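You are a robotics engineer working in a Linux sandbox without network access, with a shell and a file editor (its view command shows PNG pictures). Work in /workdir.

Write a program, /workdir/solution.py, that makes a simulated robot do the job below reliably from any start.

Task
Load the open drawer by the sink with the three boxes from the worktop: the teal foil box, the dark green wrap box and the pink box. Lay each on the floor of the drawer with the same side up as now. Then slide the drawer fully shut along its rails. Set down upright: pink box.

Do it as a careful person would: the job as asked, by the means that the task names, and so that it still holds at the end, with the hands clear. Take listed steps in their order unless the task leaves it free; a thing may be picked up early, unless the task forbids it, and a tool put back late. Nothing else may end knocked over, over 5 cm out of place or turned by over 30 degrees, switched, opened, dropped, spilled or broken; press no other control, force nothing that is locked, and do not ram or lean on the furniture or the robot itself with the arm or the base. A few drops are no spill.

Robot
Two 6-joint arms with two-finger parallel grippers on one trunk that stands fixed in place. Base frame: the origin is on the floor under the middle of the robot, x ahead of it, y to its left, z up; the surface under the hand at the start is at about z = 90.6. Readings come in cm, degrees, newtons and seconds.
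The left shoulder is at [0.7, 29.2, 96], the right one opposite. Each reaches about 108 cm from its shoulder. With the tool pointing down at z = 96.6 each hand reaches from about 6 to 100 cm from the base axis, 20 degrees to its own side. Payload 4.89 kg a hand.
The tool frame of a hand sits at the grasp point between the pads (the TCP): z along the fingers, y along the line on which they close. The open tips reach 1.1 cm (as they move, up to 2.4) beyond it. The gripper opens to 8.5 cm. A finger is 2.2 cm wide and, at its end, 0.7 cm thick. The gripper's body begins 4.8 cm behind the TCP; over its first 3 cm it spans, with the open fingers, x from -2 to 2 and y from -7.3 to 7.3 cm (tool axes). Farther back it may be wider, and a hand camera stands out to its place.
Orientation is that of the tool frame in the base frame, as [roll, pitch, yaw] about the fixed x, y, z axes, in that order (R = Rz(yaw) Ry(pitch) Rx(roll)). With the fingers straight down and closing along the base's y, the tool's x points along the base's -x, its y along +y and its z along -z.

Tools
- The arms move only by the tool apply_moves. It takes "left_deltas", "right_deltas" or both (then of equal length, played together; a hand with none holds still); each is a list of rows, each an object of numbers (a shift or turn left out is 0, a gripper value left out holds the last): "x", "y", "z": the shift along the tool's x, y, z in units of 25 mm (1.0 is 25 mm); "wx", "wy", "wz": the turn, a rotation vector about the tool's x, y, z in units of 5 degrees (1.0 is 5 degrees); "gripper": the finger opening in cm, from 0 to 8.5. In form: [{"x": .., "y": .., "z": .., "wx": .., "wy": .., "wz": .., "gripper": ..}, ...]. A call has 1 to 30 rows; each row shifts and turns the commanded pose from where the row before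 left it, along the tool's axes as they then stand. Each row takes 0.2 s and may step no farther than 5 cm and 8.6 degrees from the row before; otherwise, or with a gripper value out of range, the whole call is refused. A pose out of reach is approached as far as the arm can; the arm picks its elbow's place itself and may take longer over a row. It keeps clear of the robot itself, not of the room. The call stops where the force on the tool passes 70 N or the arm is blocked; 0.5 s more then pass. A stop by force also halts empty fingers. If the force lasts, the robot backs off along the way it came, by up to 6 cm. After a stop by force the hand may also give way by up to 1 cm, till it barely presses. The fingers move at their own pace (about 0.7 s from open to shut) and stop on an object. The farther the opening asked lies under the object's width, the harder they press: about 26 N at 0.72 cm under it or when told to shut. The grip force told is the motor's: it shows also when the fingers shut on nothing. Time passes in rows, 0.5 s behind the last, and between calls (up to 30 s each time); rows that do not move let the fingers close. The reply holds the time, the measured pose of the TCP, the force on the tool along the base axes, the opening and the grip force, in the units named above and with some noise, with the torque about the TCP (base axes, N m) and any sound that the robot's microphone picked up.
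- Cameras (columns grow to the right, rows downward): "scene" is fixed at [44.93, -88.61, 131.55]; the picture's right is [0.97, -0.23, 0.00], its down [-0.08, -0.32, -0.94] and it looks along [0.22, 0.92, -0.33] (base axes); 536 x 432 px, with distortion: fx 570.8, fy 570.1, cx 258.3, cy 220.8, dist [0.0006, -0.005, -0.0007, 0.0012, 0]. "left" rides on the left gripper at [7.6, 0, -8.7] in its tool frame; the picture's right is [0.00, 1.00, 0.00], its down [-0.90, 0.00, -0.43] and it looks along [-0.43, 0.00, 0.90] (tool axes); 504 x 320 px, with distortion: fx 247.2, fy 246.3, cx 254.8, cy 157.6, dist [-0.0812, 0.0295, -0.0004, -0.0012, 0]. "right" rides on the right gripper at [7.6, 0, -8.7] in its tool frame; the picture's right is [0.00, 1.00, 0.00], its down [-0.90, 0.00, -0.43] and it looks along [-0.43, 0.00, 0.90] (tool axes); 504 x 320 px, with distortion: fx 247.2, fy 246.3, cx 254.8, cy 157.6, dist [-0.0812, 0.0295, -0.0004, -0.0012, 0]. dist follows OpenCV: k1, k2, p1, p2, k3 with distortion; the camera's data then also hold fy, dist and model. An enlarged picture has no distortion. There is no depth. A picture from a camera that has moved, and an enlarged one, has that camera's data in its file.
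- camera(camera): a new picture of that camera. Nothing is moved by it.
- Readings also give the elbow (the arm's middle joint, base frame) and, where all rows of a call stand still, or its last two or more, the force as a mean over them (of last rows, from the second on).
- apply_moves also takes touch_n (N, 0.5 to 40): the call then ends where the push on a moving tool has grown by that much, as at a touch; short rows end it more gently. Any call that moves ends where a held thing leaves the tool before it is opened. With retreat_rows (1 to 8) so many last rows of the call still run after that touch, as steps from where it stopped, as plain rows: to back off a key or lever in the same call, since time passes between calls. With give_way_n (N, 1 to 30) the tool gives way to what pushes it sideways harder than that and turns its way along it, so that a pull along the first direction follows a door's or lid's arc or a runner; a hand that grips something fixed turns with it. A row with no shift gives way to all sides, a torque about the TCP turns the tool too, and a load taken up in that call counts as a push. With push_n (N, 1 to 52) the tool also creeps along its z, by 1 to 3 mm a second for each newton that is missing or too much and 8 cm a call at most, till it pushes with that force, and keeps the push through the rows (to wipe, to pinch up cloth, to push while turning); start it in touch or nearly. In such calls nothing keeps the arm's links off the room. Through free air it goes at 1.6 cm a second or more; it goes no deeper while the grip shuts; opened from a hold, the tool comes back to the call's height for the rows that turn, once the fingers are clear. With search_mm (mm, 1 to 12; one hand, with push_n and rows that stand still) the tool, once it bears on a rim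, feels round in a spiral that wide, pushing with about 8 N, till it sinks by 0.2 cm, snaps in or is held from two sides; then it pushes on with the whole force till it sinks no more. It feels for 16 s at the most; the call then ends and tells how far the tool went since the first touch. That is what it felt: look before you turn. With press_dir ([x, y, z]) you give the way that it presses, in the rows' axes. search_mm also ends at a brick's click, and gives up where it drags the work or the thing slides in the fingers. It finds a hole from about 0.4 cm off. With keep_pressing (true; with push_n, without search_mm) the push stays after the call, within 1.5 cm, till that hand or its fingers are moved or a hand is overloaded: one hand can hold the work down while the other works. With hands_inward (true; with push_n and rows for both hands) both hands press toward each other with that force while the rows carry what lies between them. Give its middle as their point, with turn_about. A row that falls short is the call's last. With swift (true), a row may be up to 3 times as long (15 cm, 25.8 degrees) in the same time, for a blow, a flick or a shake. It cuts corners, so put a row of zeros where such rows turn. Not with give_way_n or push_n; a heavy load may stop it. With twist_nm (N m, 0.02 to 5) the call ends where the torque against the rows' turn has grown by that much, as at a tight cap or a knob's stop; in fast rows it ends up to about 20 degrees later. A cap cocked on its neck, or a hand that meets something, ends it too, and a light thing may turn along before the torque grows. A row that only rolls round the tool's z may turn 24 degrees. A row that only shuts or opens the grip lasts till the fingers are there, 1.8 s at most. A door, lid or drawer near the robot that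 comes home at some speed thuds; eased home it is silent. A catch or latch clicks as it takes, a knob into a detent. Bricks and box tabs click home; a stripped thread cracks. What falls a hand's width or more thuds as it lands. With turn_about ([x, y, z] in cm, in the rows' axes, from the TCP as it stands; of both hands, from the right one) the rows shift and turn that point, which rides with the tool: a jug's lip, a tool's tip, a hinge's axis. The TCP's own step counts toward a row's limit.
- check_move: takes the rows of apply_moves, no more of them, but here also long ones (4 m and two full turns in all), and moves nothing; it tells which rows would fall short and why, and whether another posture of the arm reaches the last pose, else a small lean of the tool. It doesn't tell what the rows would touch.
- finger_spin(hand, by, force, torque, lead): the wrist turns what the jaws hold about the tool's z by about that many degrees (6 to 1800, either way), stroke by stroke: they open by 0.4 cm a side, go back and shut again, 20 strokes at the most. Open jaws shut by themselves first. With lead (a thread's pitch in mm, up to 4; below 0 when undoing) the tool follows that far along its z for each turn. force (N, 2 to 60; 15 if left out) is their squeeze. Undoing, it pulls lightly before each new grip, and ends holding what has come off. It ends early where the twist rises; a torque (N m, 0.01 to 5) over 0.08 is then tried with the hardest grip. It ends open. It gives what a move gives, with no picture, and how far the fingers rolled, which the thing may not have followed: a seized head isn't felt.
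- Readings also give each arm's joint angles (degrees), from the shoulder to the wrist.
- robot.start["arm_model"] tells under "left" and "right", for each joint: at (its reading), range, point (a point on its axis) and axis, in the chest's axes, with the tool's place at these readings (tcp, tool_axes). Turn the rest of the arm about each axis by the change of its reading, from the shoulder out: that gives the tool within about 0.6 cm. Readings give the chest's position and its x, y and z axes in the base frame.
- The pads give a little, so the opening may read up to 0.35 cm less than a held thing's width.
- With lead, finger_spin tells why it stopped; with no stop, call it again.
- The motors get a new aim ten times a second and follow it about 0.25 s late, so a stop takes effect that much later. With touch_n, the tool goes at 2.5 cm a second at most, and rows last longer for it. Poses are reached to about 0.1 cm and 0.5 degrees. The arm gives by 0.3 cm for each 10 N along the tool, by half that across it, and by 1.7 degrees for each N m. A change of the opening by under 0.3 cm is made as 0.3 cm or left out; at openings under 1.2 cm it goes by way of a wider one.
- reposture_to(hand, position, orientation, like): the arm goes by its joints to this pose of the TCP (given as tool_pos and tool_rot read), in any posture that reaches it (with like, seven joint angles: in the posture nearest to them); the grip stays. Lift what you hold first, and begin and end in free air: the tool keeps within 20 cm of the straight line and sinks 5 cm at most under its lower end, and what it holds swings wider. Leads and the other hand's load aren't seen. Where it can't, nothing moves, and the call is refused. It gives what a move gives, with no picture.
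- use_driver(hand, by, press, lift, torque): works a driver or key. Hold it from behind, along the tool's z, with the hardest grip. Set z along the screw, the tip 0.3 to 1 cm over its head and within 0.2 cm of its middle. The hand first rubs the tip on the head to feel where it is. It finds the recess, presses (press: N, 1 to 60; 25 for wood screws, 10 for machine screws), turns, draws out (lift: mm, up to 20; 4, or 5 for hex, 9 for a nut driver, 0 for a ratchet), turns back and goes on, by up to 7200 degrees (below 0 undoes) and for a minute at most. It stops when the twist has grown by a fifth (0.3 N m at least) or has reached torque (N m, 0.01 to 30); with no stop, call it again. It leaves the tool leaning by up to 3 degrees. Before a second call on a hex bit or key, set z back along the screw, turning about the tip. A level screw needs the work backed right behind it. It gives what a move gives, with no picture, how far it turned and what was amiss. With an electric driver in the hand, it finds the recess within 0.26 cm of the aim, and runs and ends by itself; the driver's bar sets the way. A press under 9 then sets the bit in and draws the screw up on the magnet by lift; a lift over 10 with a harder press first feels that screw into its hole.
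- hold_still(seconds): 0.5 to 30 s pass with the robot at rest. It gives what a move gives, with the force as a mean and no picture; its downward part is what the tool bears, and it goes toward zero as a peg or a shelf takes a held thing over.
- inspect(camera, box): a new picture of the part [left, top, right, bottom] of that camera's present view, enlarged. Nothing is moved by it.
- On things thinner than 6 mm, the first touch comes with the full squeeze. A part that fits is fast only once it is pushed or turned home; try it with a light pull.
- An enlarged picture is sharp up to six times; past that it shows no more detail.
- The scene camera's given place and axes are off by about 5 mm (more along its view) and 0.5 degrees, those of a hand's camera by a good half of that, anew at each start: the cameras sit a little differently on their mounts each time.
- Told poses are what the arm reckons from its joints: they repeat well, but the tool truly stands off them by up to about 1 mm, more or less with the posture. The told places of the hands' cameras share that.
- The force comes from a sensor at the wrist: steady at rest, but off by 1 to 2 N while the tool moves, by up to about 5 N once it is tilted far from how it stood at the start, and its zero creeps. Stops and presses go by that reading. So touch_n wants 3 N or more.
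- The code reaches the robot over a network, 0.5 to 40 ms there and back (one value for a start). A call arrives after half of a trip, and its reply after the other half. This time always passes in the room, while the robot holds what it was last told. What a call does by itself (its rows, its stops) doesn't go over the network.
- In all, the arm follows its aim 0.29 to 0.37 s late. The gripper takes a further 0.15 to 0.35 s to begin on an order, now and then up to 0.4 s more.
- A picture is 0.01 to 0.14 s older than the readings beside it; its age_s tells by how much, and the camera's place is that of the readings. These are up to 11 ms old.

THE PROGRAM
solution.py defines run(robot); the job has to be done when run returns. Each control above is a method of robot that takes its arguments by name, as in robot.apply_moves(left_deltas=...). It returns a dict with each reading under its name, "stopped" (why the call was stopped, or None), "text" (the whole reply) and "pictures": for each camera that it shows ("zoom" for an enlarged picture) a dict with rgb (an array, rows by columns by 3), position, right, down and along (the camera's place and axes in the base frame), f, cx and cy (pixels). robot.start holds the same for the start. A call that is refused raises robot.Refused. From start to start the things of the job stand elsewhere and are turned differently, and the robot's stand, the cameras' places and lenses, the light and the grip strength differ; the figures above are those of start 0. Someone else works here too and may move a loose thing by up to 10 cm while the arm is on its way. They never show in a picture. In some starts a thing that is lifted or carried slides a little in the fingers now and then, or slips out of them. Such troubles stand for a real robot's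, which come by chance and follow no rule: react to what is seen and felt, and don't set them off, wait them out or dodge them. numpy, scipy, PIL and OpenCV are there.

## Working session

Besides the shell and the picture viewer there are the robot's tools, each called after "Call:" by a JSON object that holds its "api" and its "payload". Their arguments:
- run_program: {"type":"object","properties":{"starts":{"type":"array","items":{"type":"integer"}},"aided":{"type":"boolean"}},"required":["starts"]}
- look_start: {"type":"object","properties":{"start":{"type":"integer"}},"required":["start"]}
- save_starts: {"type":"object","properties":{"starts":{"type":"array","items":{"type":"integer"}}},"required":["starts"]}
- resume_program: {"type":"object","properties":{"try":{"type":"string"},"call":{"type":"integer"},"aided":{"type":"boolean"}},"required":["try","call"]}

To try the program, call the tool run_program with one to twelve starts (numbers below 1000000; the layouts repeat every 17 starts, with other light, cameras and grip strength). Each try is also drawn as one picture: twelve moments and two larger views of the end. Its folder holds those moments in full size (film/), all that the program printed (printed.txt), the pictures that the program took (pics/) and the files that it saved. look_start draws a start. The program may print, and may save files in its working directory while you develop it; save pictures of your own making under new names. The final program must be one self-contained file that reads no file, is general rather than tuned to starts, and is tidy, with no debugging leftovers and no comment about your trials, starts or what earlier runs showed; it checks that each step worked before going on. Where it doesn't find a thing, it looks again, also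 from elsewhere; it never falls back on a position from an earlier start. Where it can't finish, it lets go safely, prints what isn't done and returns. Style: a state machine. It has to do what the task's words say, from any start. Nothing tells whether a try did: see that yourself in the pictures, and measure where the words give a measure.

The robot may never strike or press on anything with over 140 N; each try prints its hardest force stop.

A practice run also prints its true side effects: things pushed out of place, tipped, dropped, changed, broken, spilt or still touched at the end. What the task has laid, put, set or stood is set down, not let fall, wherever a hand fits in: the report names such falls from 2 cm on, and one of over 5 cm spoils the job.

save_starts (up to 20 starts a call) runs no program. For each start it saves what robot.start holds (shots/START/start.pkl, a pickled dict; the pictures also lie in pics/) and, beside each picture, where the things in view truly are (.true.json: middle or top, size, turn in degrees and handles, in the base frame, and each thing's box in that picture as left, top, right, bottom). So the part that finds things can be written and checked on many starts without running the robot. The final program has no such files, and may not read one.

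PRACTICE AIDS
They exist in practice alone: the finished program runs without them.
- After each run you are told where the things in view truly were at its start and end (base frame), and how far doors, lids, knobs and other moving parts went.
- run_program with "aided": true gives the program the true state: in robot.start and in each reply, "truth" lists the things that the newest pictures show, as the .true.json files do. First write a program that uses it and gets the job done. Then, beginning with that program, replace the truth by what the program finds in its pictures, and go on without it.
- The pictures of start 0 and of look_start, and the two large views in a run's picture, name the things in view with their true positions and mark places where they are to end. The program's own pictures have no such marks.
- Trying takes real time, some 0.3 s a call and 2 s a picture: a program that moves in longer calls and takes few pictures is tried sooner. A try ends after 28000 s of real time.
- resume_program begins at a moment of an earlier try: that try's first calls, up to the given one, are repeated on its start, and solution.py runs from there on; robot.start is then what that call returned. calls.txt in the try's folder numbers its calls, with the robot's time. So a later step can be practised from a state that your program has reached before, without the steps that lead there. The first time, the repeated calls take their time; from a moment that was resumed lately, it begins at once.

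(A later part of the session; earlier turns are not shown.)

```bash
        home = touch - (PANEL_FACE - self.drawer.edge + OVERHANG)
        self.travel(pushing(touch + 4), opening=0.0)
        self.arms.feel(pushing(home + 4), newtons=40.0, pace=0.5)
        for newtons in (12.0, 25.0, 40.0):
            self.arms.clicked = False
            self.arms.feel(pushing(home - 2.5), newtons=newtons, pace=0.25)
            short = self.drawer.pose.into(self.arms.tool().place)[0] - home
            if short < 0.3 or (self.arms.clicked and short < 1.0):
                self.shut = True
                break
        self.arms.move(pushing(home + short + 8), pushing(home + short + 14, 30))
        return State.DONE

    def recover(self):
        if self.drawer is None:
            return State.SURVEY
        if self.holding:
            self.see_held()
            return State.PARK
        if State.SHUT in self.mishaps:
            self.arms.move(self.arms.tool().shifted(self.drawer.pose.axes[:, 0] * 6))
            return State.DONE if self.shut else State.SHUT
        if self.grip is not None:
            self.grip = None
            self.fallen.add(self.name)
            self.arms.open_to(max(self.arms.gap, self.width) + RELEASE)
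        if self.arms.tool().place[2] < self.safe_z:
            self.draw_back()
        return State.CHECK

    def give_up(self):
        if self.holding:
            self.arms.move(self.arms.tool().shifted(UP))
            if self.arms.feel(self.arms.tool().shifted(-UP * 30), newtons=6.0, pace=0.3):
                self.let_go()
        if self.drawer is not None:
            self.arms.move(self.raised(self.arms.tool(), self.safe_z + 3))
        return State.DONE

    def report(self):
        undone = [f"the {name} is not laid in the drawer" for name in BOX_SIZES if name not in self.laid]
        undone += [f"the {name} fell and may have another side up" for name in sorted(self.fallen)]
        if not self.shut:
            undone.append("the drawer is not shut")
        print("Not done: " + "; ".join(undone) + "." if undone else "All three boxes are in the drawer and it is shut.")


def run(robot):
    Job(robot).run()
EOF
python3 - <<'EOF'
from ed import *
p="z_dev.py"
between(p,"def _wrap_sight(f):","def _wrap_show",'''def _wrap_sight(f):
    def g(*a, **k):
        s = f(*a, **k); d = _NOW["job"].drawer
        if s is None: _say("   ", f.__name__, None)
        else:
            l = d.pose.relative(s.box.pose); name = s.box.name
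            _say("   ", f.__name__, name, "SIDE" * int(s.box.on_its_side), l.place, Rotation.from_matrix(l.axes).as_euler("xyz", degrees=True), f"r{s.rating:.2f} s{s.share:.2f}", _err(name, s.box.pose))
            _LOG.append({"sight": name, "place": s.box.pose.place, "axes": s.box.pose.axes})
        return s
    return g
for _n in ("sight_flat", "sight_tumbled", "sight_near"): globals()[_n] = _wrap_sight(globals()[_n])
''')
sub(p,'''for _n in ("plan_drag", "plan_place"): globals()[_n] = _wrap_show(globals()[_n], lambda p: p and _NOW["job"].drawer.pose.into(p.place))''',
'''plan_place = _wrap_show(plan_place, lambda p: p and _NOW["job"].drawer.pose.into(p.place))
plan_drag = _wrap_show(plan_drag, str); likeness = _wrap_show(likeness, str)''')
sub(p,"float(j.size[1] + 0.5)","float(j.width + 0.5)")
EOF
python3 build.py dev && python3 -c "import solution" && python3 -m pyflakes core.py; cat dev.py | head -30
```

```text
import json,pickle,numpy as np,cv2
def load(s):
    d=pickle.load(open(f'shots/{s}/start.pkl','rb'))
    th={}
    for c in ['scene','left','right']:
        for t in json.load(open(f'shots/{s}/pics/000_{c}.true.json'))['things']:
            th.setdefault(t['name'],t)
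    return d,th
def proj(p,P):
    P=np.asarray(P,float).reshape(-1,3)-p['position']
    z=P@p['along']; x=P@p['right']/z; y=P@p['down']/z
    k1,k2,p1,p2,k3=p.get('dist',np.zeros(5))
    r2=x*x+y*y; k=1+k1*r2+k2*r2*r2+k3*r2**3
    xd=x*k+2*p1*x*y+p2*(r2+2*x*x); yd=y*k+p1*(r2+2*y*y)+2*p2*x*y
    return np.c_[p['f']*xd+p['cx'],p.get('fy',p['f'])*yd+p['cy']]
def ray(p,px):
    K=np.array([[p['f'],0,p['cx']],[0,p.get('fy',p['f']),p['cy']],[0,0,1]])
    n=cv2.undistortPoints(np.array(px,float).reshape(-1,1,2),K,np.array(p.get('dist',np.zeros(5)))).reshape(-1,2)
    return n[:,:1]*p['right']+n[:,1:]*p['down']+p['along']
U=np.array([-1,1,0])/2**.5; V=np.array([1,1,0])/2**.5; Z=np.array([0,0,1.])
np.set_printoptions(suppress=True,linewidth=200,precision=2)
NAMES={'foil box':'foil box','wrap box':'wrap box','pink box':'zip bags box'}
def true_pose(t):
    yaw=t['yaw']+(90 if t['size'][1]>20 else 0)
    return np.array(t['centre']),yaw
def err(pose,t):
    c,yaw=true_pose(t); a=np.radians(yaw); d=pose.place-c
    return np.array([d@[np.cos(a),np.sin(a),0],d@[-np.sin(a),np.cos(a),0],d[2],(pose.yaw-yaw+90)%180-90])
def overlay(S,view,items=(),scale=2,maps=None):
    im=np.clip(view.rgb,0,255).astype(np.uint8)[:,:,::-1].copy()
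python3.13: No module named pyflakes
```

```bash
cd /workdir && wc -l parts/*.py && cat parts/a_head.py parts/b_view.py parts/c_drawer.py
```

```text
   89 parts/a_head.py
  132 parts/b_view.py
  119 parts/c_drawer.py
  252 parts/d_box.py
   27 parts/e_bowl.py
  151 parts/f_arms.py
  196 parts/g_plan.py
  477 parts/h_job.py
   86 parts/z_dev.py
 1529 total
"""Load the three boxes into the open drawer and slide the drawer shut.

The right hand does the work; the left hand only holds its camera as a second eye.
Things are found by fitting their shapes to the pictures. Lengths are in cm.
"""
import itertools
from collections import Counter
from dataclasses import dataclass
from enum import Enum, auto

import cv2
import numpy as np
from scipy.optimize import least_squares
from scipy.spatial.transform import Rotation

UP = np.array([0.0, 0.0, 1.0])

# Length, width and height of the boxes, in the order in which they are loaded.
BOX_SIZES = {
    "foil box": np.array([31.0, 5.0, 5.0]),
    "wrap box": np.array([31.0, 5.0, 5.0]),
    "pink box": np.array([16.0, 6.0, 8.0]),
}

# The drawer's shape in its own frame: origin in the middle of its floor, x out along
# the rails, y across, z up.
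INNER_FRONT, INNER_SIDE = 20.0, 15.0
OUTER_SIDE, RIM, UNDERSIDE = 16.05, 9.9, -0.6
PANEL_BACK, PANEL_FACE, PANEL_SIDE, PANEL_TOP = 21.1, 23.1, 19.1, 13.6
WORKTOP_UNDERSIDE, WORKTOP = 15.2, 18.2
USUAL_EDGE = -13.5
TOLD_WORKTOP_Z = 90.6


def turn(axis, degrees):
    return Rotation.from_euler(axis, degrees, degrees=True).as_matrix()


def ramp(value, low, high):
    return np.clip((value - low) / (high - low), 0.0, 1.0)


def wrap(degrees, period=360.0):
    return (degrees + period / 2) % period - period / 2


def bearing(vector):
    return float(np.degrees(np.arctan2(vector[1], vector[0])))


def tilt(axes):
    """The angle between a z axis and the vertical line."""
    return float(np.degrees(np.arccos(min(abs(axes[2, 2]), 1.0))))


@dataclass
class Pose:
    """A place and a set of axes (the matrix's columns)."""
    place: np.ndarray
    axes: np.ndarray

    def out(self, local):
        return np.asarray(local, float) @ self.axes.T + self.place

    def into(self, points):
        return (np.asarray(points, float) - self.place) @ self.axes

    def carry(self, local):
        return Pose(self.out(local.place), self.axes @ local.axes)

    def relative(self, other):
        return Pose(self.into(other.place), self.axes.T @ other.axes)

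    def nudged(self, step):
        """Moved along and turned about (degrees) its own axes."""
        return self.carry(Pose(step[:3], Rotation.from_rotvec(step[3:6], degrees=True).as_matrix()))

    def shifted(self, shift):
        return Pose(self.place + shift, self.axes)

    @property
    def inverse(self):
        return Pose(-self.place @ self.axes, self.axes.T)

    @property
    def yaw(self):
        return bearing(self.axes[:, 0])


# ---------------------------------------------------------------- pictures

class View:
    """One undistorted picture with its camera's pose and its colour maps."""
    BORDER = 14

    def __init__(self, name, picture, mounts):
        self.name, self.mounts = name, mounts
        self.told = Pose(np.array(picture["position"], float), Rotation.from_matrix(
            np.column_stack([picture["right"], picture["down"], picture["along"]])).as_matrix())
        self.focal = np.array([picture["f"], picture.get("fy", picture["f"])], float)
        self.centre = np.array([picture["cx"], picture["cy"]], float) + self.BORDER
        raw = np.asarray(picture["rgb"], np.float32)
        self.size = np.array(raw.shape[1::-1]) + 2 * self.BORDER
        lens = np.diag([*self.focal, 1.0])
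        padded = lens.copy()
        lens[:2, 2], padded[:2, 2] = self.centre - self.BORDER, self.centre
        x, y = cv2.initUndistortRectifyMap(lens, np.array(picture.get("dist", np.zeros(5)), float),
                                           None, padded, tuple(map(int, self.size)), cv2.CV_32FC1)
        self.seen = ((x >= 0) & (x <= raw.shape[1] - 1)
                     & (y >= 0) & (y <= raw.shape[0] - 1)).astype(np.float32)
        self.rgb = cv2.GaussianBlur(cv2.remap(raw, x, y, cv2.INTER_LINEAR,
                                              borderMode=cv2.BORDER_REPLICATE), (0, 0), 0.7)
        self.maps = self._colour_maps()

    def _colour_maps(self):
        """How much each pixel looks like each material, from 0 to 1."""
        light = self.rgb.mean(axis=2)
        spread = (light + 18) * (285 - light) / 200
        chroma = (self.rgb[..., [0, 2]] - self.rgb[..., 1:2]) / spread[..., None]
        pale = chroma[(light > np.percentile(light, 45)) & (light < 235)][::5]
        grey = np.array([0.17, -0.17], np.float32)
        for radius in (0.17, 0.13, 0.11):
            near = pale[np.linalg.norm(pale - grey, axis=1) < radius]
            if len(near) > 1500:
                grey = np.median(near, axis=0)
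        red, blue = np.moveaxis(chroma - grey, 2, 0)
        tint = red + 0.45 * blue
        lit = ramp(light, 14, 28)
        greenish = ramp(-tint, 0.16, 0.32) * lit
        yellowish = ramp(-blue / np.maximum(-tint, 0.1), 0.0, 0.16)
        maps = {
            "foil box": greenish * (1 - yellowish),
            "wrap box": greenish * yellowish,
            "pink box": ramp(tint, 0.2, 0.36) * ramp(blue, -0.12, -0.04) * lit,
            "wood": ramp(-blue, 0.06, 0.22) * (1 - ramp(np.abs(tint - 0.03), 0.15, 0.25)) * lit,
            "light": np.log(light + 20),
            "dark": 1 - ramp(light, 35, 55),
        }
        return {name: values.astype(np.float32) for name, values in maps.items()}

    @property
    def pose(self):
        return self.told.nudged(self.mounts[self.name])

    def project(self, points, pose=None):
        local = (pose or self.pose).into(points)
        return local[..., :2] / np.maximum(local[..., 2:], 0.5) * self.focal + self.centre

    def on_level(self, pixels, z):
        """Where the rays through these pixels meet the level plane at z."""
        pose = self.pose
        flat = (np.asarray(pixels, float) - self.centre) / self.focal
        rays = np.concatenate([flat, np.ones_like(flat[..., :1])], axis=-1) @ pose.axes.T
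        return pose.place + rays * (z - pose.place[2]) / np.minimum(rays[..., 2:], -0.05)

    def find_edges(self, points, tangents, inner, material, reach, contrast):
        """Look across predicted edges for the place where a material ends.

        `inner` are points on the material's side. Gives the points whose edge was found,
        the pixels of those edges, their normals, and how many points were in the picture.
        """
        pixels = self.project(points)
        along = self.project(points + 0.1 * tangents) - pixels
        along /= np.linalg.norm(along, axis=1, keepdims=True) + 1e-9
        normals = along[:, ::-1] * [1, -1]
        normals *= np.where(np.sum(normals * (pixels - self.project(inner)), 1) < 0, -1, 1)[:, None]
        offsets = np.arange(-reach - 4, reach + 4.1, 0.5)
        lines = pixels[:, None] + offsets[None, :, None] * normals[:, None]

        def profile(image):
            return sum(sample(image, lines + k * along[:, None]) for k in (-1.5, 0, 1.5)) / 3

        seen, amount, colour = profile(self.seen) > 0.99, profile(self.maps[material]), profile(self.rgb)
        step = (amount[:, :-8] - amount[:, 8:]) * (seen[:, :-8] & seen[:, 8:])
        near = np.exp(-0.5 * (offsets[4:-4] / reach) ** 2) * (np.abs(offsets[4:-4]) <= reach)
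        best = np.argmax(step * near, axis=1)
        rows = np.arange(len(points))
        window = best[:, None] + 4 + np.arange(-3, 4)
        change = colour[rows[:, None], window + 1] - colour[rows[:, None], window - 1]
        jump = colour[rows, best + 8] - colour[rows, best]
        slope = np.maximum(np.sum(change * jump[:, None], axis=2), 0)
        weight = np.maximum(slope - 0.5 * slope.max(axis=1, keepdims=True), 0) + 1e-9
        shift = np.sum(weight * offsets[window], axis=1) / weight.sum(axis=1)
        in_picture = seen[:, len(offsets) // 2] & (self.pose.into(points)[:, 2] > 1.5)
        found = in_picture & (step[rows, best] > contrast)
        return found, (pixels + shift[:, None] * normals)[found], normals[found], int(in_picture.sum())


def sample(image, pixels):
    """The image's values at an (n, m, 2) array of pixels; zero outside of it."""
    return cv2.remap(image, np.clip(pixels, -9, 9000).astype(np.float32), None, cv2.INTER_LINEAR)


def edge_points(view, frame, edges, spacing=5.0):
    """Points along (start, end, inward) edges of a frame, evenly spread in the picture."""
    parts = []
    fine = np.linspace(0, 1, 41)[:, None]
    for start, end, inward in edges:
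        start, end = np.array(start, float), np.array(end, float)
        pixels = np.clip(view.project(frame.out(start + fine * (end - start))), -5, view.size + 5)
        run = np.append(0, np.cumsum(np.linalg.norm(np.diff(pixels, axis=0), axis=1) + 1e-6))
        count = int(np.clip(run[-1] / spacing, 2, 24))
        share = np.interp((np.arange(count) + 0.5) / count * run[-1], run, fine[:, 0])
        local = start + share[:, None] * (end - start)
        tangent = (end - start) / np.linalg.norm(end - start)
        parts.append(np.stack([local, np.tile(tangent, (count, 1)), local + 0.2 * np.array(inward)]))
    local, tangents, inner = np.concatenate(parts, axis=1)
    return local, tangents @ frame.axes.T, frame.out(inner)


def climb(score, guesses, spread, rng, rounds=14, keep=24, brood=14):
    """The best parameters near these guesses, by a shrinking random search."""
    scores = score(guesses)
    for k in range(rounds):
        best = np.argsort(-scores)[:keep]
        young = np.repeat(guesses[best], brood, axis=0)
        young += rng.normal(size=young.shape) * spread * 0.82 ** k
        guesses, scores = np.vstack([guesses[best], young]), np.append(scores[best], score(young))
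    return guesses[np.argmax(scores)], float(scores.max())


# ---------------------------------------------------------------- the drawer

@dataclass
class Drawer:
    pose: Pose
    edge: float = USUAL_EDGE    # x of the worktop's front edge in the drawer's frame

    @property
    def floor_z(self):
        return self.pose.place[2]

    @property
    def worktop_z(self):
        return self.floor_z + WORKTOP


def find_drawer(views, rng):
    """A rough pose: a wooden rectangle with a bright panel at the robot's end, or None."""
    def grid(xs, ys, z):
        return np.array([[x, y, z] for x in xs for y in ys], float)

    along, across = np.linspace(-8, 17, 7), np.linspace(-14, 14, 7)
    flank = np.array([-21, -18, 18, 21])
    template = [("wood", 1.0, grid(np.linspace(-11, 18, 7), across, RIM)),
                ("wood", -0.6, grid(along, flank, RIM)),
                ("wood", -0.3, grid([-16, -19], across, WORKTOP)),
                ("wood", -0.3, grid([22.2, 26, 29], across, PANEL_TOP)),
                ("light", 0.25, grid([22.2], across * 1.2, PANEL_TOP)),
                ("light", 0.25, grid([-16], across * 1.2, WORKTOP)),
                ("light", -0.5, grid([25, 30, 33], across * 1.2, PANEL_TOP))]
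    floor = TOLD_WORKTOP_Z - WORKTOP

    def score(guesses):
        axes = Rotation.from_euler("z", guesses[:, 2:], degrees=True).as_matrix()
        places = np.column_stack([guesses[:, :2], np.full(len(guesses), floor)])
        total = np.zeros(len(guesses))
        for material, weight, local in template:
            points = places[:, None] + local @ axes.transpose(0, 2, 1)
            amount, seen = 0.0, 1.0
            for view in views:
                pixels = view.project(points)
                usual = 0.0 if material == "wood" else np.median(view.maps[material])
                amount += sample((view.maps[material] - usual) * view.seen, pixels).sum(axis=1)
                seen += np.maximum(sample(view.seen, pixels), 0.5).sum(axis=1)
            total += weight * amount / seen
        opens_away = np.sum(axes[:, :, 0] * places, axis=1) > 0
        return total - opens_away

    spots = np.vstack([view.on_level(np.argwhere(view.maps["wood"] * view.seen > 0.8)[:, ::-1], floor + RIM)
                       for view in views])
    if len(spots) < 2000:
        return None
    guesses = np.column_stack([spots[rng.integers(len(spots), size=5000), :2], rng.uniform(0, 360, 5000)])
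    best, quality = climb(score, guesses, np.array([3.0, 3.0, 8.0]), rng, keep=40)
    return Drawer(Pose(np.array([best[0], best[1], floor]), turn("z", best[2]))) if quality > 0.45 else None


def drawer_edges(drawer, eye):
    """The drawer's clear edges from this eye: (material, follows the worktop, edges)."""
    eye = drawer.pose.into(eye)
    walls = []
    for side in (-1, 1):
        z = RIM if side * eye[1] < OUTER_SIDE else UNDERSIDE
        walls.append(((drawer.edge + 5, side * OUTER_SIDE, z), (16, side * OUTER_SIDE, z), (0, -side, 0)))
    panel = [((x, -PANEL_SIDE + 1, PANEL_TOP), (x, PANEL_SIDE - 1, PANEL_TOP), (inward, 0, 0))
             for x, inward in ((PANEL_BACK, 1), (PANEL_FACE, -1))]
    panel += [((PANEL_BACK + 0.5, y, PANEL_TOP), (PANEL_FACE - 0.5, y, PANEL_TOP), (0, -np.sign(y), 0))
              for y in (-PANEL_SIDE, PANEL_SIDE)]
    z = WORKTOP_UNDERSIDE if eye[0] > drawer.edge else WORKTOP
    brink = [((drawer.edge, -11, z), (drawer.edge, 11, z), (1, 0, 0))]
    return [("wood", False, walls), ("light", False, panel), ("wood", True, brink)]


def fit_drawer(drawer, views, mounts, slack):
    """Fit the drawer's edges in all views, and with them the cameras' mounts.

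    The mounts may change by about `slack` (cm and degrees). Gives the drawer and the share
    of the edges looked for that lie where it puts them.
    """
    names = sorted({view.name for view in views})
    believed = np.concatenate([mounts[name] for name in names])
    for reach in (12, 6, 3, 2):
        marks, sought = [], 0
        for view in views:
            for material, on_worktop, edges in drawer_edges(drawer, view.pose.place):
                local, tangents, inner = edge_points(view, drawer.pose, edges)
                found, pixels, normals, count = view.find_edges(
                    drawer.pose.out(local), tangents, inner, material, reach, 0.2)
                marks.append((view, on_worktop, local[found], pixels, normals))
                sought += count

        def unpack(x):
            moved = Drawer(drawer.pose.nudged(np.array([*x[:3], 0, 0, x[3]])), drawer.edge + x[4])
            return moved, dict(zip(names, x[5:].reshape(-1, 6)))

        def misses(x):
            moved, mount = unpack(x)
            eyes = {id(view): view.told.nudged(mount[view.name]) for view in views}
            return np.concatenate([np.sum(normals * (view.project(
                moved.pose.out(local + [x[4] * on_worktop, 0, 0]), eyes[id(view)]) - pixels), axis=1)
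                for view, on_worktop, local, pixels, normals in marks])

        def residuals(x):
            height = unpack(x)[0].worktop_z - TOLD_WORKTOP_Z
            return np.concatenate([0.5 * soften(misses(x), reach / 3), x[:5] / 10, [height / 1.5],
                                   (x[5:] - believed) / slack])

        x = least_squares(residuals, np.concatenate([np.zeros(5), *(mounts[n] for n in names)]), max_nfev=12).x
        share = np.sum(np.abs(misses(x)) < 1.2) / max(sought, 1)
        drawer, mount = unpack(x)
        mounts.update(mount)
    return drawer, share


def soften(misses, scale):
    """Residuals under which far outliers lose their pull."""
    return misses / np.sqrt(1 + (misses / scale) ** 2)
```

```bash
cd /workdir && cat parts/d_box.py parts/e_bowl.py
```

```text
# ---------------------------------------------------------------- the boxes

def cuboid_edges():
    """A unit cuboid's edges as (start, end, normal of one face, normal of the other)."""
    edges = []
    for axis, first, second in itertools.product(range(3), (-1, 1), (-1, 1)):
        one, other = first * np.eye(3)[(axis + 1) % 3], second * np.eye(3)[(axis + 2) % 3]
        along = np.cross(one, other)
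        edges.append((one + other - along, one + other + along, one, other))
    return np.array(edges)


CUBOID = cuboid_edges()
BEVEL = 0.12    # the rounded edges make a box look smaller by this much on every side

# How far a box may be from a guess: along its x, y, z and about them.
RESTING = np.array([5.0, 5.0, 0.08, 0.2, 0.2, 15.0])
GRIPPED = np.array([1.5, 0.15, 1.5, 0.7, 8.0, 1.0])
ADRIFT = np.array([5.0, 3.0, 3.0, 15.0, 15.0, 15.0])


@dataclass
class Box:
    name: str
    size: np.ndarray    # length, width and height as it lies
    pose: Pose

    def at(self, pose):
        return Box(self.name, self.size, pose)

    @property
    def points(self):
        """Points along its edges, in its own frame."""
        shares = np.linspace(0, 1, 17)[:, None, None]
        return (CUBOID[:, 0] + shares * (CUBOID[:, 1] - CUBOID[:, 0])).reshape(-1, 3) * self.size / 2

    @property
    def on_its_side(self):
        return self.size[2] != BOX_SIZES[self.name][2]

    def depth(self, axes):
        """How far its lowest point is under its middle when it has these axes."""
        return np.abs(axes[2]) @ self.size / 2

    def lies_on(self, z):
        return tilt(self.pose.axes) < 6 and abs(self.pose.place[2] - self.size[2] / 2 - z) < 1.2

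    def righted(self):
        """The same shape, described with its z as nearly up as can be."""
        roll = max((0, 90, 180, 270), key=lambda degrees: (self.pose.axes @ turn("x", degrees))[2, 2])
        return Box(self.name, self.size[[0, 2, 1]] if roll % 180 else self.size,
                   Pose(self.pose.place, self.pose.axes @ turn("x", roll)))


class Silhouette:
    """Rates poses of a box by how well its outline covers its colour in one view."""
    NODES, WEIGHTS = np.polynomial.legendre.leggauss(18)

    def __init__(self, view, name, size):
        self.view, self.eye, self.half = view, view.pose, size / 2 - BEVEL
        colour = cv2.morphologyEx(view.maps[name], cv2.MORPH_CLOSE, np.ones((5, 5))) * view.seen
        hiding = np.maximum.reduce([view.maps[other] for other in (*BOX_SIZES, "dark")] + [colour])
        self.mass = float(colour.sum())
        self.sums = np.cumsum(np.dstack([colour, (1 - hiding) * view.seen]), axis=1, dtype=np.float32)

    def cover(self, places, axes):
        """The colour and the bare background inside each outline, summed round its border."""
        view, eye = self.view, self.eye
        towards = np.einsum("ni,nij->nj", eye.place - places, axes)
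        faces = [towards @ CUBOID[:, k].T > np.abs(CUBOID[:, k]) @ self.half for k in (2, 3)]
        sense = faces[1].astype(float) - faces[0]
        outline = np.argsort(-np.abs(sense), axis=1)[:, :6]
        sense = np.take_along_axis(sense, outline, axis=1)
        ends = [eye.into(places[:, None] + (CUBOID[outline, k] * self.half) @ axes.transpose(0, 2, 1))
                for k in (0, 1)]
        low, high = np.zeros_like(sense), np.ones_like(sense)
        for row, sign in ((0, 1), (view.size[1] - 1, -1)):
            start, end = (sign * (p[..., 1] * view.focal[1] + p[..., 2] * (view.centre[1] - row)) for p in ends)
            cut = start / np.where(start == end, 1e-9, start - end)
            low = np.where(start < 0, np.maximum(low, np.where(end < 0, 1, cut)), low)
            high = np.where(end < 0, np.minimum(high, np.where(start < 0, 0, cut)), high)
        first, last = (p[..., :2] / np.maximum(p[..., 2:], 0.05) * view.focal + view.centre for p in
                       (ends[0] + t[..., None] * (ends[1] - ends[0]) for t in (low, high)))
        pixels = first[:, :, None] + (self.NODES[:, None] + 1) / 2 * (last - first)[:, :, None]
        pixels[..., 0] = np.clip(pixels[..., 0], 0, view.size[0] - 1)
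        values = sample(self.sums, pixels.reshape(len(places), -1, 2)).reshape(len(places), 6, -1, 2)
        rise = sense * (high > low) * (last - first)[..., 1]
        return np.maximum(np.einsum("ne,nec->cn", rise, self.WEIGHTS @ values / 2), 0)

    def rate(self, places, axes):
        colour, bare = self.cover(places, axes)
        return colour / (self.mass + 0.6 * bare + 60)


def silhouettes(name, size, views):
    """The box's silhouettes in those views that show some of its colour."""
    shapes = [Silhouette(view, name, size) for view in views]
    return [shape for shape in shapes if shape.mass > 120]


def search_box(shapes, frame, guesses, spread, rng, rounds=16, pull=0.0):
    """The best pose near guesses of (x, y, z, roll, pitch, yaw) in a frame, and its rating.

    `pull` is the rating that a centimetre away from the frame's origin costs.
    """
    def poses(rows):
        return frame.out(rows[:, :3]), frame.axes @ Rotation.from_euler("xyz", rows[:, 3:], degrees=True).as_matrix()

    def score(rows):
        places, axes = poses(rows)
        rating = np.average([shape.rate(places, axes) for shape in shapes], axis=0,
                            weights=[min(shape.mass, 2000) for shape in shapes])
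        return rating - pull * np.linalg.norm(rows[:, :3], axis=1)

    best, rating = climb(score, guesses, np.array(spread, float), rng, rounds)
    places, axes = poses(best[None])
    return Pose(places[0], axes[0]), rating


def scatter_guesses(shapes, name, frame, heights, rng):
    """Level guesses at these heights of a frame, wherever the box's colour shows."""
    spots = []
    for shape, share in zip(shapes, np.array_split(heights, len(shapes))):
        pixels = np.argwhere(shape.view.maps[name] * shape.view.seen > 0.2)[:, ::-1]
        chosen = pixels[rng.integers(len(pixels), size=len(share))]
        spots.append(frame.into(shape.view.on_level(chosen, frame.place[2] + share[:, None])))
    count = len(heights)
    return np.column_stack([np.vstack(spots)[:, :2] + rng.normal(size=(count, 2)) * 1.5, heights,
                            np.zeros((count, 2)), rng.uniform(0, 360, count)])


def outline_edges(box, eye):
    """The box's outline from this eye, without the lower edges along pale labels."""
    half, towards = box.size / 2 - BEVEL, box.pose.into(eye)
    edges = []
    for start, end, one, other in CUBOID:
        shown = [towards @ normal > np.abs(normal) @ half for normal in (one, other)]
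        if shown[0] == shown[1]:
            continue
        start, end, inward = start * half, end * half, -(one + other)
        if box.name == "pink box" or start[2] > 0 or end[2] > 0:
            edges.append((start, end, inward))
        elif start[1] == end[1]:
            edges += [(start, start + 0.17 * (end - start), inward), (end, end + 0.17 * (start - end), inward)]
    return edges


def fit_box(guess, views, slack):
    """Fit the box's outline to the edges in all views; gives the box and the share of it found."""
    step = np.zeros(6)
    for reach in (6, 3, 2):
        pose, marks, sought = guess.pose.nudged(step), [], 0
        for view in views:
            edges = outline_edges(guess.at(pose), view.pose.place)
            if not edges:
                continue
            nearness = np.clip(30 / np.linalg.norm(view.pose.place - pose.place), 1, 3)
            local, tangents, inner = edge_points(view, pose, edges, spacing=4 * nearness)
            found, pixels, normals, count = view.find_edges(
                pose.out(local), tangents, inner, guess.name, round(reach * nearness), 0.3)
            marks.append((view, view.pose, local[found], pixels, normals / nearness))
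            sought += count

        def misses(x):
            moved = guess.pose.nudged(x)
            return np.concatenate([np.sum(normals * (view.project(moved.out(local), eye) - pixels), axis=1)
                                   for view, eye, local, pixels, normals in marks])

        step = least_squares(lambda x: np.append(0.7 * soften(misses(x), reach / 3), x / slack), step, max_nfev=15).x
    return guess.at(guess.pose.nudged(step)), np.sum(np.abs(misses(step)) < 1.3) / max(sought, 1)


@dataclass
class Sighting:
    box: Box
    share: float    # how much of its outline lies on edges
    rating: float   # how well its silhouette covers the box's colour

    @property
    def sure(self):
        return self.rating > 0.62 and self.share > 0.3

    @property
    def beyond_doubt(self):
        return self.rating > 0.68 and self.share > 0.55

    @property
    def merit(self):
        return self.rating + self.share


def sight_flat(name, size, views, drawer, rng):
    """The box lying flat on the worktop or on the drawer's floor, wherever it shows best; or None."""
    shapes = silhouettes(name, size, views)
    if not shapes:
        return None
    found = [search_box(shapes, drawer.pose, scatter_guesses(
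        shapes, name, drawer.pose, np.full(1500, level + size[2] / 2), rng), [2, 2, 0, 0, 0, 6], rng)
        for level in (WORKTOP, 0.0)]
    pose, rating = max(found, key=lambda pair: pair[1])
    return Sighting(*fit_box(Box(name, size, pose), views, RESTING), rating)


def sight_tumbled(name, views, drawer, rng):
    """The box in whatever pose shows best."""
    shapes, found = silhouettes(name, BOX_SIZES[name], views), []
    for _ in range(3):
        guesses = scatter_guesses(shapes, name, drawer.pose, rng.uniform(2, 24, 3000), rng)
        guesses[:, 3:5] = rng.uniform(-90, 90, (len(guesses), 2))
        found.append(search_box(shapes, drawer.pose, guesses, [2, 2, 2, 15, 10, 10], rng, rounds=22))
    pose, rating = max(found, key=lambda pair: pair[1])
    return Sighting(*fit_box(Box(name, BOX_SIZES[name], pose).righted(), views, ADRIFT), rating)


def sight_anyhow(name, views, drawer, rng, may_have_fallen):
    """The box lying flat, unless another pose fits the pictures much better; or None."""
    size = BOX_SIZES[name]
    flat = sight_flat(name, size, views, drawer, rng)
    if flat and may_have_fallen and size[1] != size[2]:
        flat = max(flat, sight_flat(name, size[[0, 2, 1]], views, drawer, rng), key=lambda seen: seen.merit)
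    if flat is None or flat.beyond_doubt:
        return flat
    tumbled = sight_tumbled(name, views, drawer, rng)
    return tumbled if tumbled.merit > flat.merit + 0.3 else flat


def sight_near(guess, views, spread, slack, rng):
    """The box within about `spread` (x, y, z, roll, pitch, yaw) of a guess; or None."""
    shapes = silhouettes(guess.name, guess.size, views)
    if not shapes:
        return None
    guesses = rng.normal(size=(900, 6)) * spread * rng.uniform(0.1, 1.3, (900, 1))
    pose, rating = search_box(shapes, guess.pose, guesses, 0.4 * np.array(spread), rng, pull=0.002)
    return Sighting(*fit_box(guess.at(pose), views, slack), rating)


def upper_print(box, view):
    """The print on the middle of the box's upper face, as if seen from straight above."""
    xs, ys = (np.arange(-half, half, 0.125) for half in (7.0, box.size[1] / 2 - 0.4))
    face = np.dstack([*np.meshgrid(xs, ys), np.full((len(ys), len(xs)), box.size[2] / 2)])
    light = sample(view.maps["light"], view.project(box.pose.out(face)))
    return cv2.GaussianBlur(light, (0, 0), 1.5) - cv2.GaussianBlur(light, (0, 0), 5)


def likeness(first, second):
    """The correlation of two prints, laid over each other either way round."""
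    if first.shape != second.shape:
        return 0.0
    return max(cv2.matchTemplate(turned, first[3:-3, 12:-12], cv2.TM_CCOEFF_NORMED).max()
               for turned in (second, cv2.flip(second, -1)))


# ---------------------------------------------------------------- the bowl

BOWL_RADIUS, BOWL_HEIGHT = 7.0, 4.2


def find_bowl(views, drawer):
    """The middle of the bowl's round rim on the worktop, and how clearly it shows."""
    cell = 0.25
    xs, ys = np.arange(drawer.edge - 42, drawer.edge + 2, cell), np.arange(-42, 42, cell)
    level = drawer.pose.out(np.dstack([*np.meshgrid(xs, ys), np.full((len(ys), len(xs)), WORKTOP + BOWL_HEIGHT)]))
    offsets = np.arange(-32, 33) * cell
    spokes = offsets[None] + 1j * offsets[:, None]
    ring = (np.abs(np.abs(spokes) - (BOWL_RADIUS - 0.3)) < 0.5) * np.exp(2j * np.angle(spokes))
    ring /= np.abs(ring).sum()
    roundness = 0.0
    for view in views:
        pixels = view.project(level)
        light = cv2.GaussianBlur(sample(view.maps["light"], pixels), (0, 0), 0.8)
        slope = np.gradient(light, axis=1) + 1j * np.gradient(light, axis=0)
        usable = cv2.erode(sample(view.seen, pixels), np.ones((7, 7)))
        grain = usable * slope ** 2 / (np.abs(slope) ** 2 + 0.015 ** 2)
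        roundness += sum(cv2.filter2D(part(grain), -1, part(ring), borderType=cv2.BORDER_CONSTANT)
                         for part in (np.real, np.imag))
    best = np.unravel_index(np.argmax(roundness), roundness.shape)
    return level[best] - UP * BOWL_HEIGHT / 2, float(roundness[best])
```

```bash
cd /workdir && cat parts/f_arms.py parts/g_plan.py
```

```text
# ---------------------------------------------------------------- the arms

class Interrupted(Exception):
    """A move did not end as it was meant to."""


CAMERA_IN_TOOL = np.array([7.6, 0.0, -8.7])
MID_AZIMUTH = 195.0     # the wrist rolls about half a turn either way from here


def pointing(azimuth, lean=0.0):
    """Tool axes with the fingers down and the camera on the side of this azimuth.

    A positive lean brings the wrist over to the camera's side.
    """
    return turn("z", azimuth) @ turn("y", lean) @ turn("x", 180)


def aiming(eye, target, above_fingers):
    """The tool pose whose camera, at `eye`, sees the target so many degrees above the tool's z."""
    back = eye - target
    axes = pointing(bearing(back), np.degrees(np.arctan2(np.hypot(*back[:2]), back[2])) - above_fingers)
    return Pose(eye - axes @ CAMERA_IN_TOOL, axes)


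def between(first, last, share):
    """The pose part of the way between two, turning the way that the wrist can."""
    swing = wrap(last.yaw - MID_AZIMUTH) - wrap(first.yaw - MID_AZIMUTH)
    tilt = Rotation.from_matrix((turn("z", swing) @ first.axes).T @ last.axes).as_rotvec()
    return Pose(first.place + share * (last.place - first.place),
                turn("z", share * swing) @ first.axes @ Rotation.from_rotvec(share * tilt).as_matrix())


def angle_between(first, last):
    return float(np.degrees(Rotation.from_matrix(first.axes.T @ last.axes).magnitude()))


def rows_along(path, pace, eased):
    """Rows that lead through these poses, at most `pace` cm or 8 degrees each."""
    efforts = [max(np.linalg.norm(b.place - a.place) / pace,
                   16 * angle_between(a, between(a, b, 1 / 16)) / 8, 1e-3) for a, b in zip(path, path[1:])]
    marks = np.append(0, np.cumsum(efforts))
    count = int(np.ceil(marks[-1])) + 2 * eased
    speeds = np.minimum(1, 0.35 * np.minimum(1 + np.arange(count), count - np.arange(count))) if eased else np.ones(count)
    rows, here = [], path[0]
    for done in np.interp(np.cumsum(speeds) / speeds.sum() * marks[-1], marks, np.arange(len(path))):
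        leg = min(int(done), len(efforts) - 1)
        there = between(path[leg], path[leg + 1], done - leg)
        step, here = here.relative(there), there
        values = [*step.place / 2.5, *Rotation.from_matrix(step.axes).as_rotvec(degrees=True) / 5]
        rows.append(dict(zip(("x", "y", "z", "wx", "wy", "wz"), map(float, values))))
    return rows


class Arms:
    """Moves, readings and pictures of the two hands."""

    def __init__(self, robot):
        self.robot, self.readings = robot, dict(robot.start)
        self.mounts = {hand: np.zeros(6) for hand in ("left", "right")}
        self.clicked = False

    def tool(self, hand="right"):
        return Pose(np.array(self.readings[f"{hand}_tool_pos"], float),
                    turn("xyz", self.readings[f"{hand}_tool_rot"]))

    @property
    def gap(self):
        return self.readings["right_finger_gap"]

    def holds(self, width):
        return abs(self.gap - width) < 0.5 and self.readings["right_finger_force"] > 3

    def _play(self, hand, rows, **options):
        """Play rows; gives the reason of a stop, or None."""
        for first in range(0, len(rows), 30):
            reply = self.robot.apply_moves(**{f"{hand}_deltas": rows[first:first + 30]}, **options)
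            self.readings.update(reply)
            self.clicked |= "click" in str(reply.get("heard"))
            if reply["stopped"]:
                return reply["stopped"]
        return None

    def move(self, *path, hand="right", pace=4.0, opening=None):
        """Go through these poses in free air and come to rest in the last."""
        for poses in (path, path[-1:]):
            rows = rows_along([self.tool(hand), *poses], pace, eased=True) + [{"x": 0.0}]
            if opening is not None:
                rows[0]["gripper"] = float(np.clip(opening, 0, 8.5))
            stop = self._play(hand, rows)
            if stop:
                raise Interrupted(stop)
            if np.linalg.norm(self.readings[f"{hand}_force"]) > 15:
                raise Interrupted(f"the {hand} hand bears on something")
            tool = self.tool(hand)
            if np.linalg.norm(tool.place - path[-1].place) < 1.0 and angle_between(tool, path[-1]) < 4:
                return
        raise Interrupted(f"the {hand} hand fell short of its goal")

    def feel(self, *path, newtons, pace):
        """Go through these poses until something is touched; tells whether it was."""
        stop = self._play("right", rows_along([self.tool(), *path], pace, eased=False), touch_n=newtons)
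        if stop and "as much as was asked" not in stop:
            raise Interrupted(stop)
        return bool(stop)

    def creep(self, goal, newtons=7.0, pace=0.45):
        """Go to a pose close to other things, stopping at the first touch."""
        if self.feel(goal, newtons=newtons, pace=pace):
            raise Interrupted("something is in the hand's way")

    def rub(self, goal, newtons):
        """Go to a pose while pressing on what lies under the fingers."""
        stop = self._play("right", rows_along([self.tool(), goal], 0.3, eased=True), push_n=newtons)
        if stop:
            raise Interrupted(stop)

    def open_to(self, opening):
        self._play("right", [{"gripper": float(np.clip(opening, 0, 8.5))}, {"x": 0.0}, {"x": 0.0}])
        if abs(self.gap - opening) > 0.5:
            self.readings.update(self.robot.hold_still(seconds=0.6))

    def look(self, *hands):
        return [View(hand, self.robot.camera(camera=hand)["pictures"][hand], self.mounts) for hand in hands]


class Reach:
    """How far the right arm has to stretch for a tool pose, from the arm's model."""

    def __init__(self, start):
        model = start["arm_model"]["right"]
        points, axes = np.array(model["point"], float), np.array(model["axis"], float)

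        def across(first, last, axis):
            return np.linalg.norm(np.cross(points[last] - points[first], axes[axis]))

        self.base = points[0] @ np.array(start["chest axes"], float) + start["chest position"]
        self.span = across(1, 3, 1) + across(3, 4, 1)
        self.aside = (points[5] - points[0]) @ axes[1]
        self.knuckle = across(5, 6, 6)
        self.hand = (np.array(model["tcp"]) - points[5]) @ axes[6]

    def allows(self, tool):
        wrist = tool.out([0, 0, -self.hand]) - self.base
        heading = np.arctan2(wrist[1], wrist[0]) - np.arcsin(min(self.aside / np.hypot(*wrist[:2]), 1))
        normal = np.array([-np.sin(heading), np.cos(heading), 0])
        outward = np.cross(tool.axes[:, 2], normal)
        forearm_end = wrist - self.aside * normal - self.knuckle * outward / np.linalg.norm(outward)
        return np.linalg.norm(forearm_end) < 0.98 * self.span


# ---------------------------------------------------------------- planning

GRIP_HEIGHT = 0.6       # of the TCP over a box's middle
RELEASE = 1.1           # over its width the fingers open to let a box go
HOVER = 6.5             # over a grasp: the fingertips are then clear of the box
LANE = 7.5              # so far from the drawer's middle the gripper still fits between its walls
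BALANCE = 4.5           # gripped farther from its middle, a lifted box would swing down
LANES = {"foil box": LANE, "wrap box": -LANE, "pink box": 0.0}


@dataclass
class Solid:
    """A cuboid, widened by `radius` in its own x and y."""
    pose: Pose
    half: np.ndarray
    radius: float = 0.0

    def distance(self, points):
        """From its surface; negative inside."""
        x, y, z = np.moveaxis(np.abs(self.pose.into(points)) - self.half, -1, 0)
        return corner_distance(corner_distance(x, y) - self.radius, z)


def corner_distance(first, second):
    return np.hypot(np.maximum(first, 0), np.maximum(second, 0)) + np.minimum(np.maximum(first, second), 0)


def clearance(points, solids):
    return min([float(solid.distance(points).min()) for solid in solids], default=99.0)


def furniture(drawer):
    """The worktop and the drawer's floor, walls and panel."""
    def block(low, high):
        low, high = np.array(low, float), np.array(high, float)
        return Solid(Pose(drawer.pose.out((low + high) / 2), drawer.pose.axes), np.abs(high - low) / 2)

    return [block((drawer.edge - 60, -150, WORKTOP_UNDERSIDE), (drawer.edge, 150, WORKTOP)),
            block((drawer.edge - 60, -150, -20), (-INNER_FRONT, 150, WORKTOP)),
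            block((-INNER_FRONT, -OUTER_SIDE, -5), (PANEL_BACK, OUTER_SIDE, 0)),
            block((INNER_FRONT, -OUTER_SIDE, 0), (PANEL_BACK, OUTER_SIDE, RIM)),
            block((PANEL_BACK, -PANEL_SIDE, -5), (PANEL_FACE, PANEL_SIDE, PANEL_TOP)),
            *(block((-INNER_FRONT, side * INNER_SIDE, 0), (PANEL_BACK, side * OUTER_SIDE, RIM)) for side in (-1, 1))]


def fingertips(opening):
    """How far they reach beyond the TCP."""
    return np.interp(opening, [0, 5, 7, 8.5], [2.4, 2.1, 1.6, 1.1])


def hand_points(opening):
    """Points on the fingers, the gripper's body, its camera and the wrist, in the tool's frame."""
    tip, pad, knuckle = fingertips(opening), opening / 2, np.interp(opening, [0, 8.5], [6.2, 7.3])
    profile = [(1.1, pad, tip), (1.1, pad + 0.7, tip), (1.1, pad + 1.0, tip - 1.8), (1.1, pad + 1.5, tip - 3.8),
               (1.5, pad + 2.4, -3.3), (2, knuckle, -5), (2, knuckle, -6.4), (2, knuckle, -7.8), (2, 0, -4.8)]
    fingers = [(a * x, b * y, z) for x, y, z in profile for a in (-1, 0, 1) for b in (-1, 1)]
    spokes = np.radians(np.arange(0, 360, 45))
    rings = [(radius * np.cos(spoke), radius * np.sin(spoke), z) for spoke in spokes
             for radius, z in [*((3.9, z) for z in range(-8, -21, -2)), (5.5, -22), (14, -23)]]
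    housings = itertools.product((-5.6, 6.3, 9.8), (-2.2, 2.2), (-8, -10, -12))
    return np.array([*fingers, *rings, *housings])


def facing(pose, azimuth):
    """The same box with its x on the side of this azimuth."""
    return pose if abs(wrap(pose.yaw - azimuth)) <= 90 else Pose(pose.place, pose.axes @ turn("z", 180))


@dataclass
class Grasp:
    offset: float = 0.0     # along the box from its middle
    lean: float = 0.0
    opening: float = 8.5
    height: float = GRIP_HEIGHT

    def tool(self, pose, hover=0.0):
        return pose.carry(Pose(np.array([self.offset, 0, self.height + hover]), pointing(0, self.lean)))


def plan_grasp(box, drawer, loose, reach, height=GRIP_HEIGHT):
    """The squarest grasp near the box's middle for which there is room and reach; or None.

    Far from its middle a box is only taken on the worktop, along which it can be slid.
    """
    length, width, _ = box.size
    farthest = length // 2 - 1 if box.lies_on(drawer.worktop_z) else BALANCE // 1
    itself, solids = Solid(box.pose, box.size / 2), loose + furniture(drawer)
    rises = np.arange(0, 20, 1.5)[:, None, None]
    way = box.pose.axes[:, 2] * np.minimum(rises, HOVER) + UP * np.maximum(rises - HOVER, 0)
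    best, least = None, np.inf
    for offset, lean, spare in itertools.product(
            sorted(np.arange(-farthest, farthest + 1), key=abs), sorted(range(-40, 41, 10), key=abs), (2.5, 1.4)):
        cost = abs(offset) + 0.3 * abs(lean) + (2.5 - spare)
        if cost >= least:
            continue
        grasp = Grasp(offset, lean, min(width + spare, 8.5), height)
        tool = grasp.tool(box.pose)
        open_hand = tool.out(hand_points(grasp.opening))
        if not reach.allows(grasp.tool(box.pose, HOVER)) or clearance(open_hand, [itself]) < 0.24:
            continue
        room = clearance(np.vstack([open_hand, tool.out(hand_points(width))]) + way, solids)
        cost += 4 * max(0.8 - room, 0) + 0.5 * max(tilt(tool.axes) - 35, 0)
        if room > 0.15 and cost < least:
            best, least = grasp, cost
    return best


def intrusion(body, path, solids):
    """By how much a body's points, led through these poses, come too near to a solid.

    Too near is under a centimetre, or nearer than they are at first.
    """
    swept = np.vstack([between(a, b, share).out(body)
                       for a, b in zip(path, path[1:]) for share in np.linspace(0.1, 1, 10)])
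    first = path[0].out(body)
    return max([min(solid.distance(first).min(), 1.0) - solid.distance(swept).min() for solid in solids], default=0.0)


def plan_drag(box, drawer, loose, reach):
    """A short shift along the drawer's floor after which the box could be taken; or None."""
    for distance, heading in itertools.product((2, 4, 6), (90, -90, 0, 180, 45, -45, 135, -135)):
        shift = distance * turn("z", box.pose.yaw + heading)[:, 0]
        there = box.pose.shifted(shift)
        if (intrusion(box.points, [box.pose, there], loose + furniture(drawer)) < 0.2
                and plan_grasp(box.at(there), drawer, loose, reach)):
            return shift
    return None


def free_spots(box, grip, attitudes, drawer, loose, reach, inset=6.0):
    """Poses on the worktop, the nearest first, where the box can be let go and taken by its middle."""
    here, worktop = drawer.pose.into(box.pose.place), furniture(drawer)[0]
    hand = grip.out(hand_points(min(box.size[1] + RELEASE, 8.5)))
    spots = [Pose(drawer.pose.out([x, y, WORKTOP + box.depth(axes)]), axes) for axes in attitudes
             for x in drawer.edge - np.arange(inset, 17, 1.5) for y in np.arange(-16, 16.1, 2)]
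    for there in sorted(spots, key=lambda spot: np.abs(drawer.pose.into(spot.place) - here).sum()
                        + 0.1 * abs(wrap(spot.yaw - box.pose.yaw))):
        if (reach.allows(Grasp().tool(Pose(there.place, turn("z", there.yaw)), 11))
                and reach.allows(there.shifted(UP * HOVER).carry(grip))
                and clearance(there.out(box.points), loose) > 2.8
                and clearance(there.out(hand), loose) > 1.0 and clearance(there.out(hand), [worktop]) > 0):
            yield there


def plan_slide(box, grip, drawer, loose, reach):
    """A way along the worktop to a free spot; or None."""
    here = drawer.pose.into(box.pose.place)
    for there in free_spots(box, grip, [turn("z", box.pose.yaw)], drawer, loose, reach):
        place = drawer.pose.into(there.place)
        for corner in ([place[0], here[1]], place[:2], [here[0], place[1]]):
            path = [Pose(drawer.pose.out([*spot, place[2]]), there.axes) for spot in (here[:2], corner, place[:2])]
            if intrusion(box.points, path, loose) < 0.15:
                return path
    return None


def plan_place(box, drawer, loose):
    """Where in the drawer the box goes, as near to its lane as there is room; or None."""
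    length, width, height = box.size
    midway = (drawer.edge + INNER_FRONT) / 2
    play = max((INNER_FRONT - drawer.edge - length) / 2 - 2, 0)
    points = np.vstack([box.points, Pose(UP * GRIP_HEIGHT, pointing(0)).out(hand_points(width + RELEASE))])
    spots = itertools.product(midway + np.unique(np.linspace(-play, play, 7)), np.linspace(-LANE, LANE, 37))
    room = {(x, y): clearance(drawer.pose.out(points + [x, y, height / 2]), loose) for x, y in spots}
    x, y = max(room, key=lambda spot: 30 * min(room[spot], 0.6) - abs(spot[0] - midway) - abs(spot[1] - LANES[box.name]))
    return Pose(drawer.pose.out([x, y, height / 2]), drawer.pose.axes) if room[x, y] > -0.1 else None


def plan_carry(box, grip, place, drawer, loose):
    """The lowest clear way up from where a box is to above a place, never over the bare floor.

    Its last three poses are the leg on which the box is turned.
    """
    start = box.pose
    here, there = drawer.pose.into(start.place), drawer.pose.into(place.place)
    front, lane = max(here[0], drawer.edge - 7), np.clip(here[1], -9, 9)
    detours = [[(here[0], lane)], [(front, lane)], [(front, here[1]), (front, lane)]] if there[2] < WORKTOP else [[]]
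    body = np.vstack([box.points, grip.out(hand_points(box.size[1]))])
    foot = here[2] - box.depth(start.axes)
    heights = [z for z in (6.5, 9.5, WORKTOP + 2, WORKTOP + BOWL_HEIGHT + 1.5, WORKTOP + 10) if z > foot - 0.5]
    best, least = None, np.inf
    for height, corners, (begin, end) in itertools.product(
            heights or [foot], detours, ((0.05, 0.55), (0.25, 0.75), (0.5, 1.0))):
        path = [Pose(drawer.pose.out([*spot, height + box.depth(start.axes)]), start.axes)
                for spot in (here[:2], *corners)]
        last = Pose(drawer.pose.out([*there[:2], height + box.depth(place.axes)]), place.axes)
        path += [Pose(between(path[-1], last, share).place, axes) for share, axes in
                 ((begin, start.axes), (end, place.axes), (1.0, place.axes))]
        crowding = intrusion(body, [start, *path], loose + furniture(drawer))
        if crowding < least - 0.1:
            best, least = path, crowding
        if least < 0.3:
            break
    return best
```

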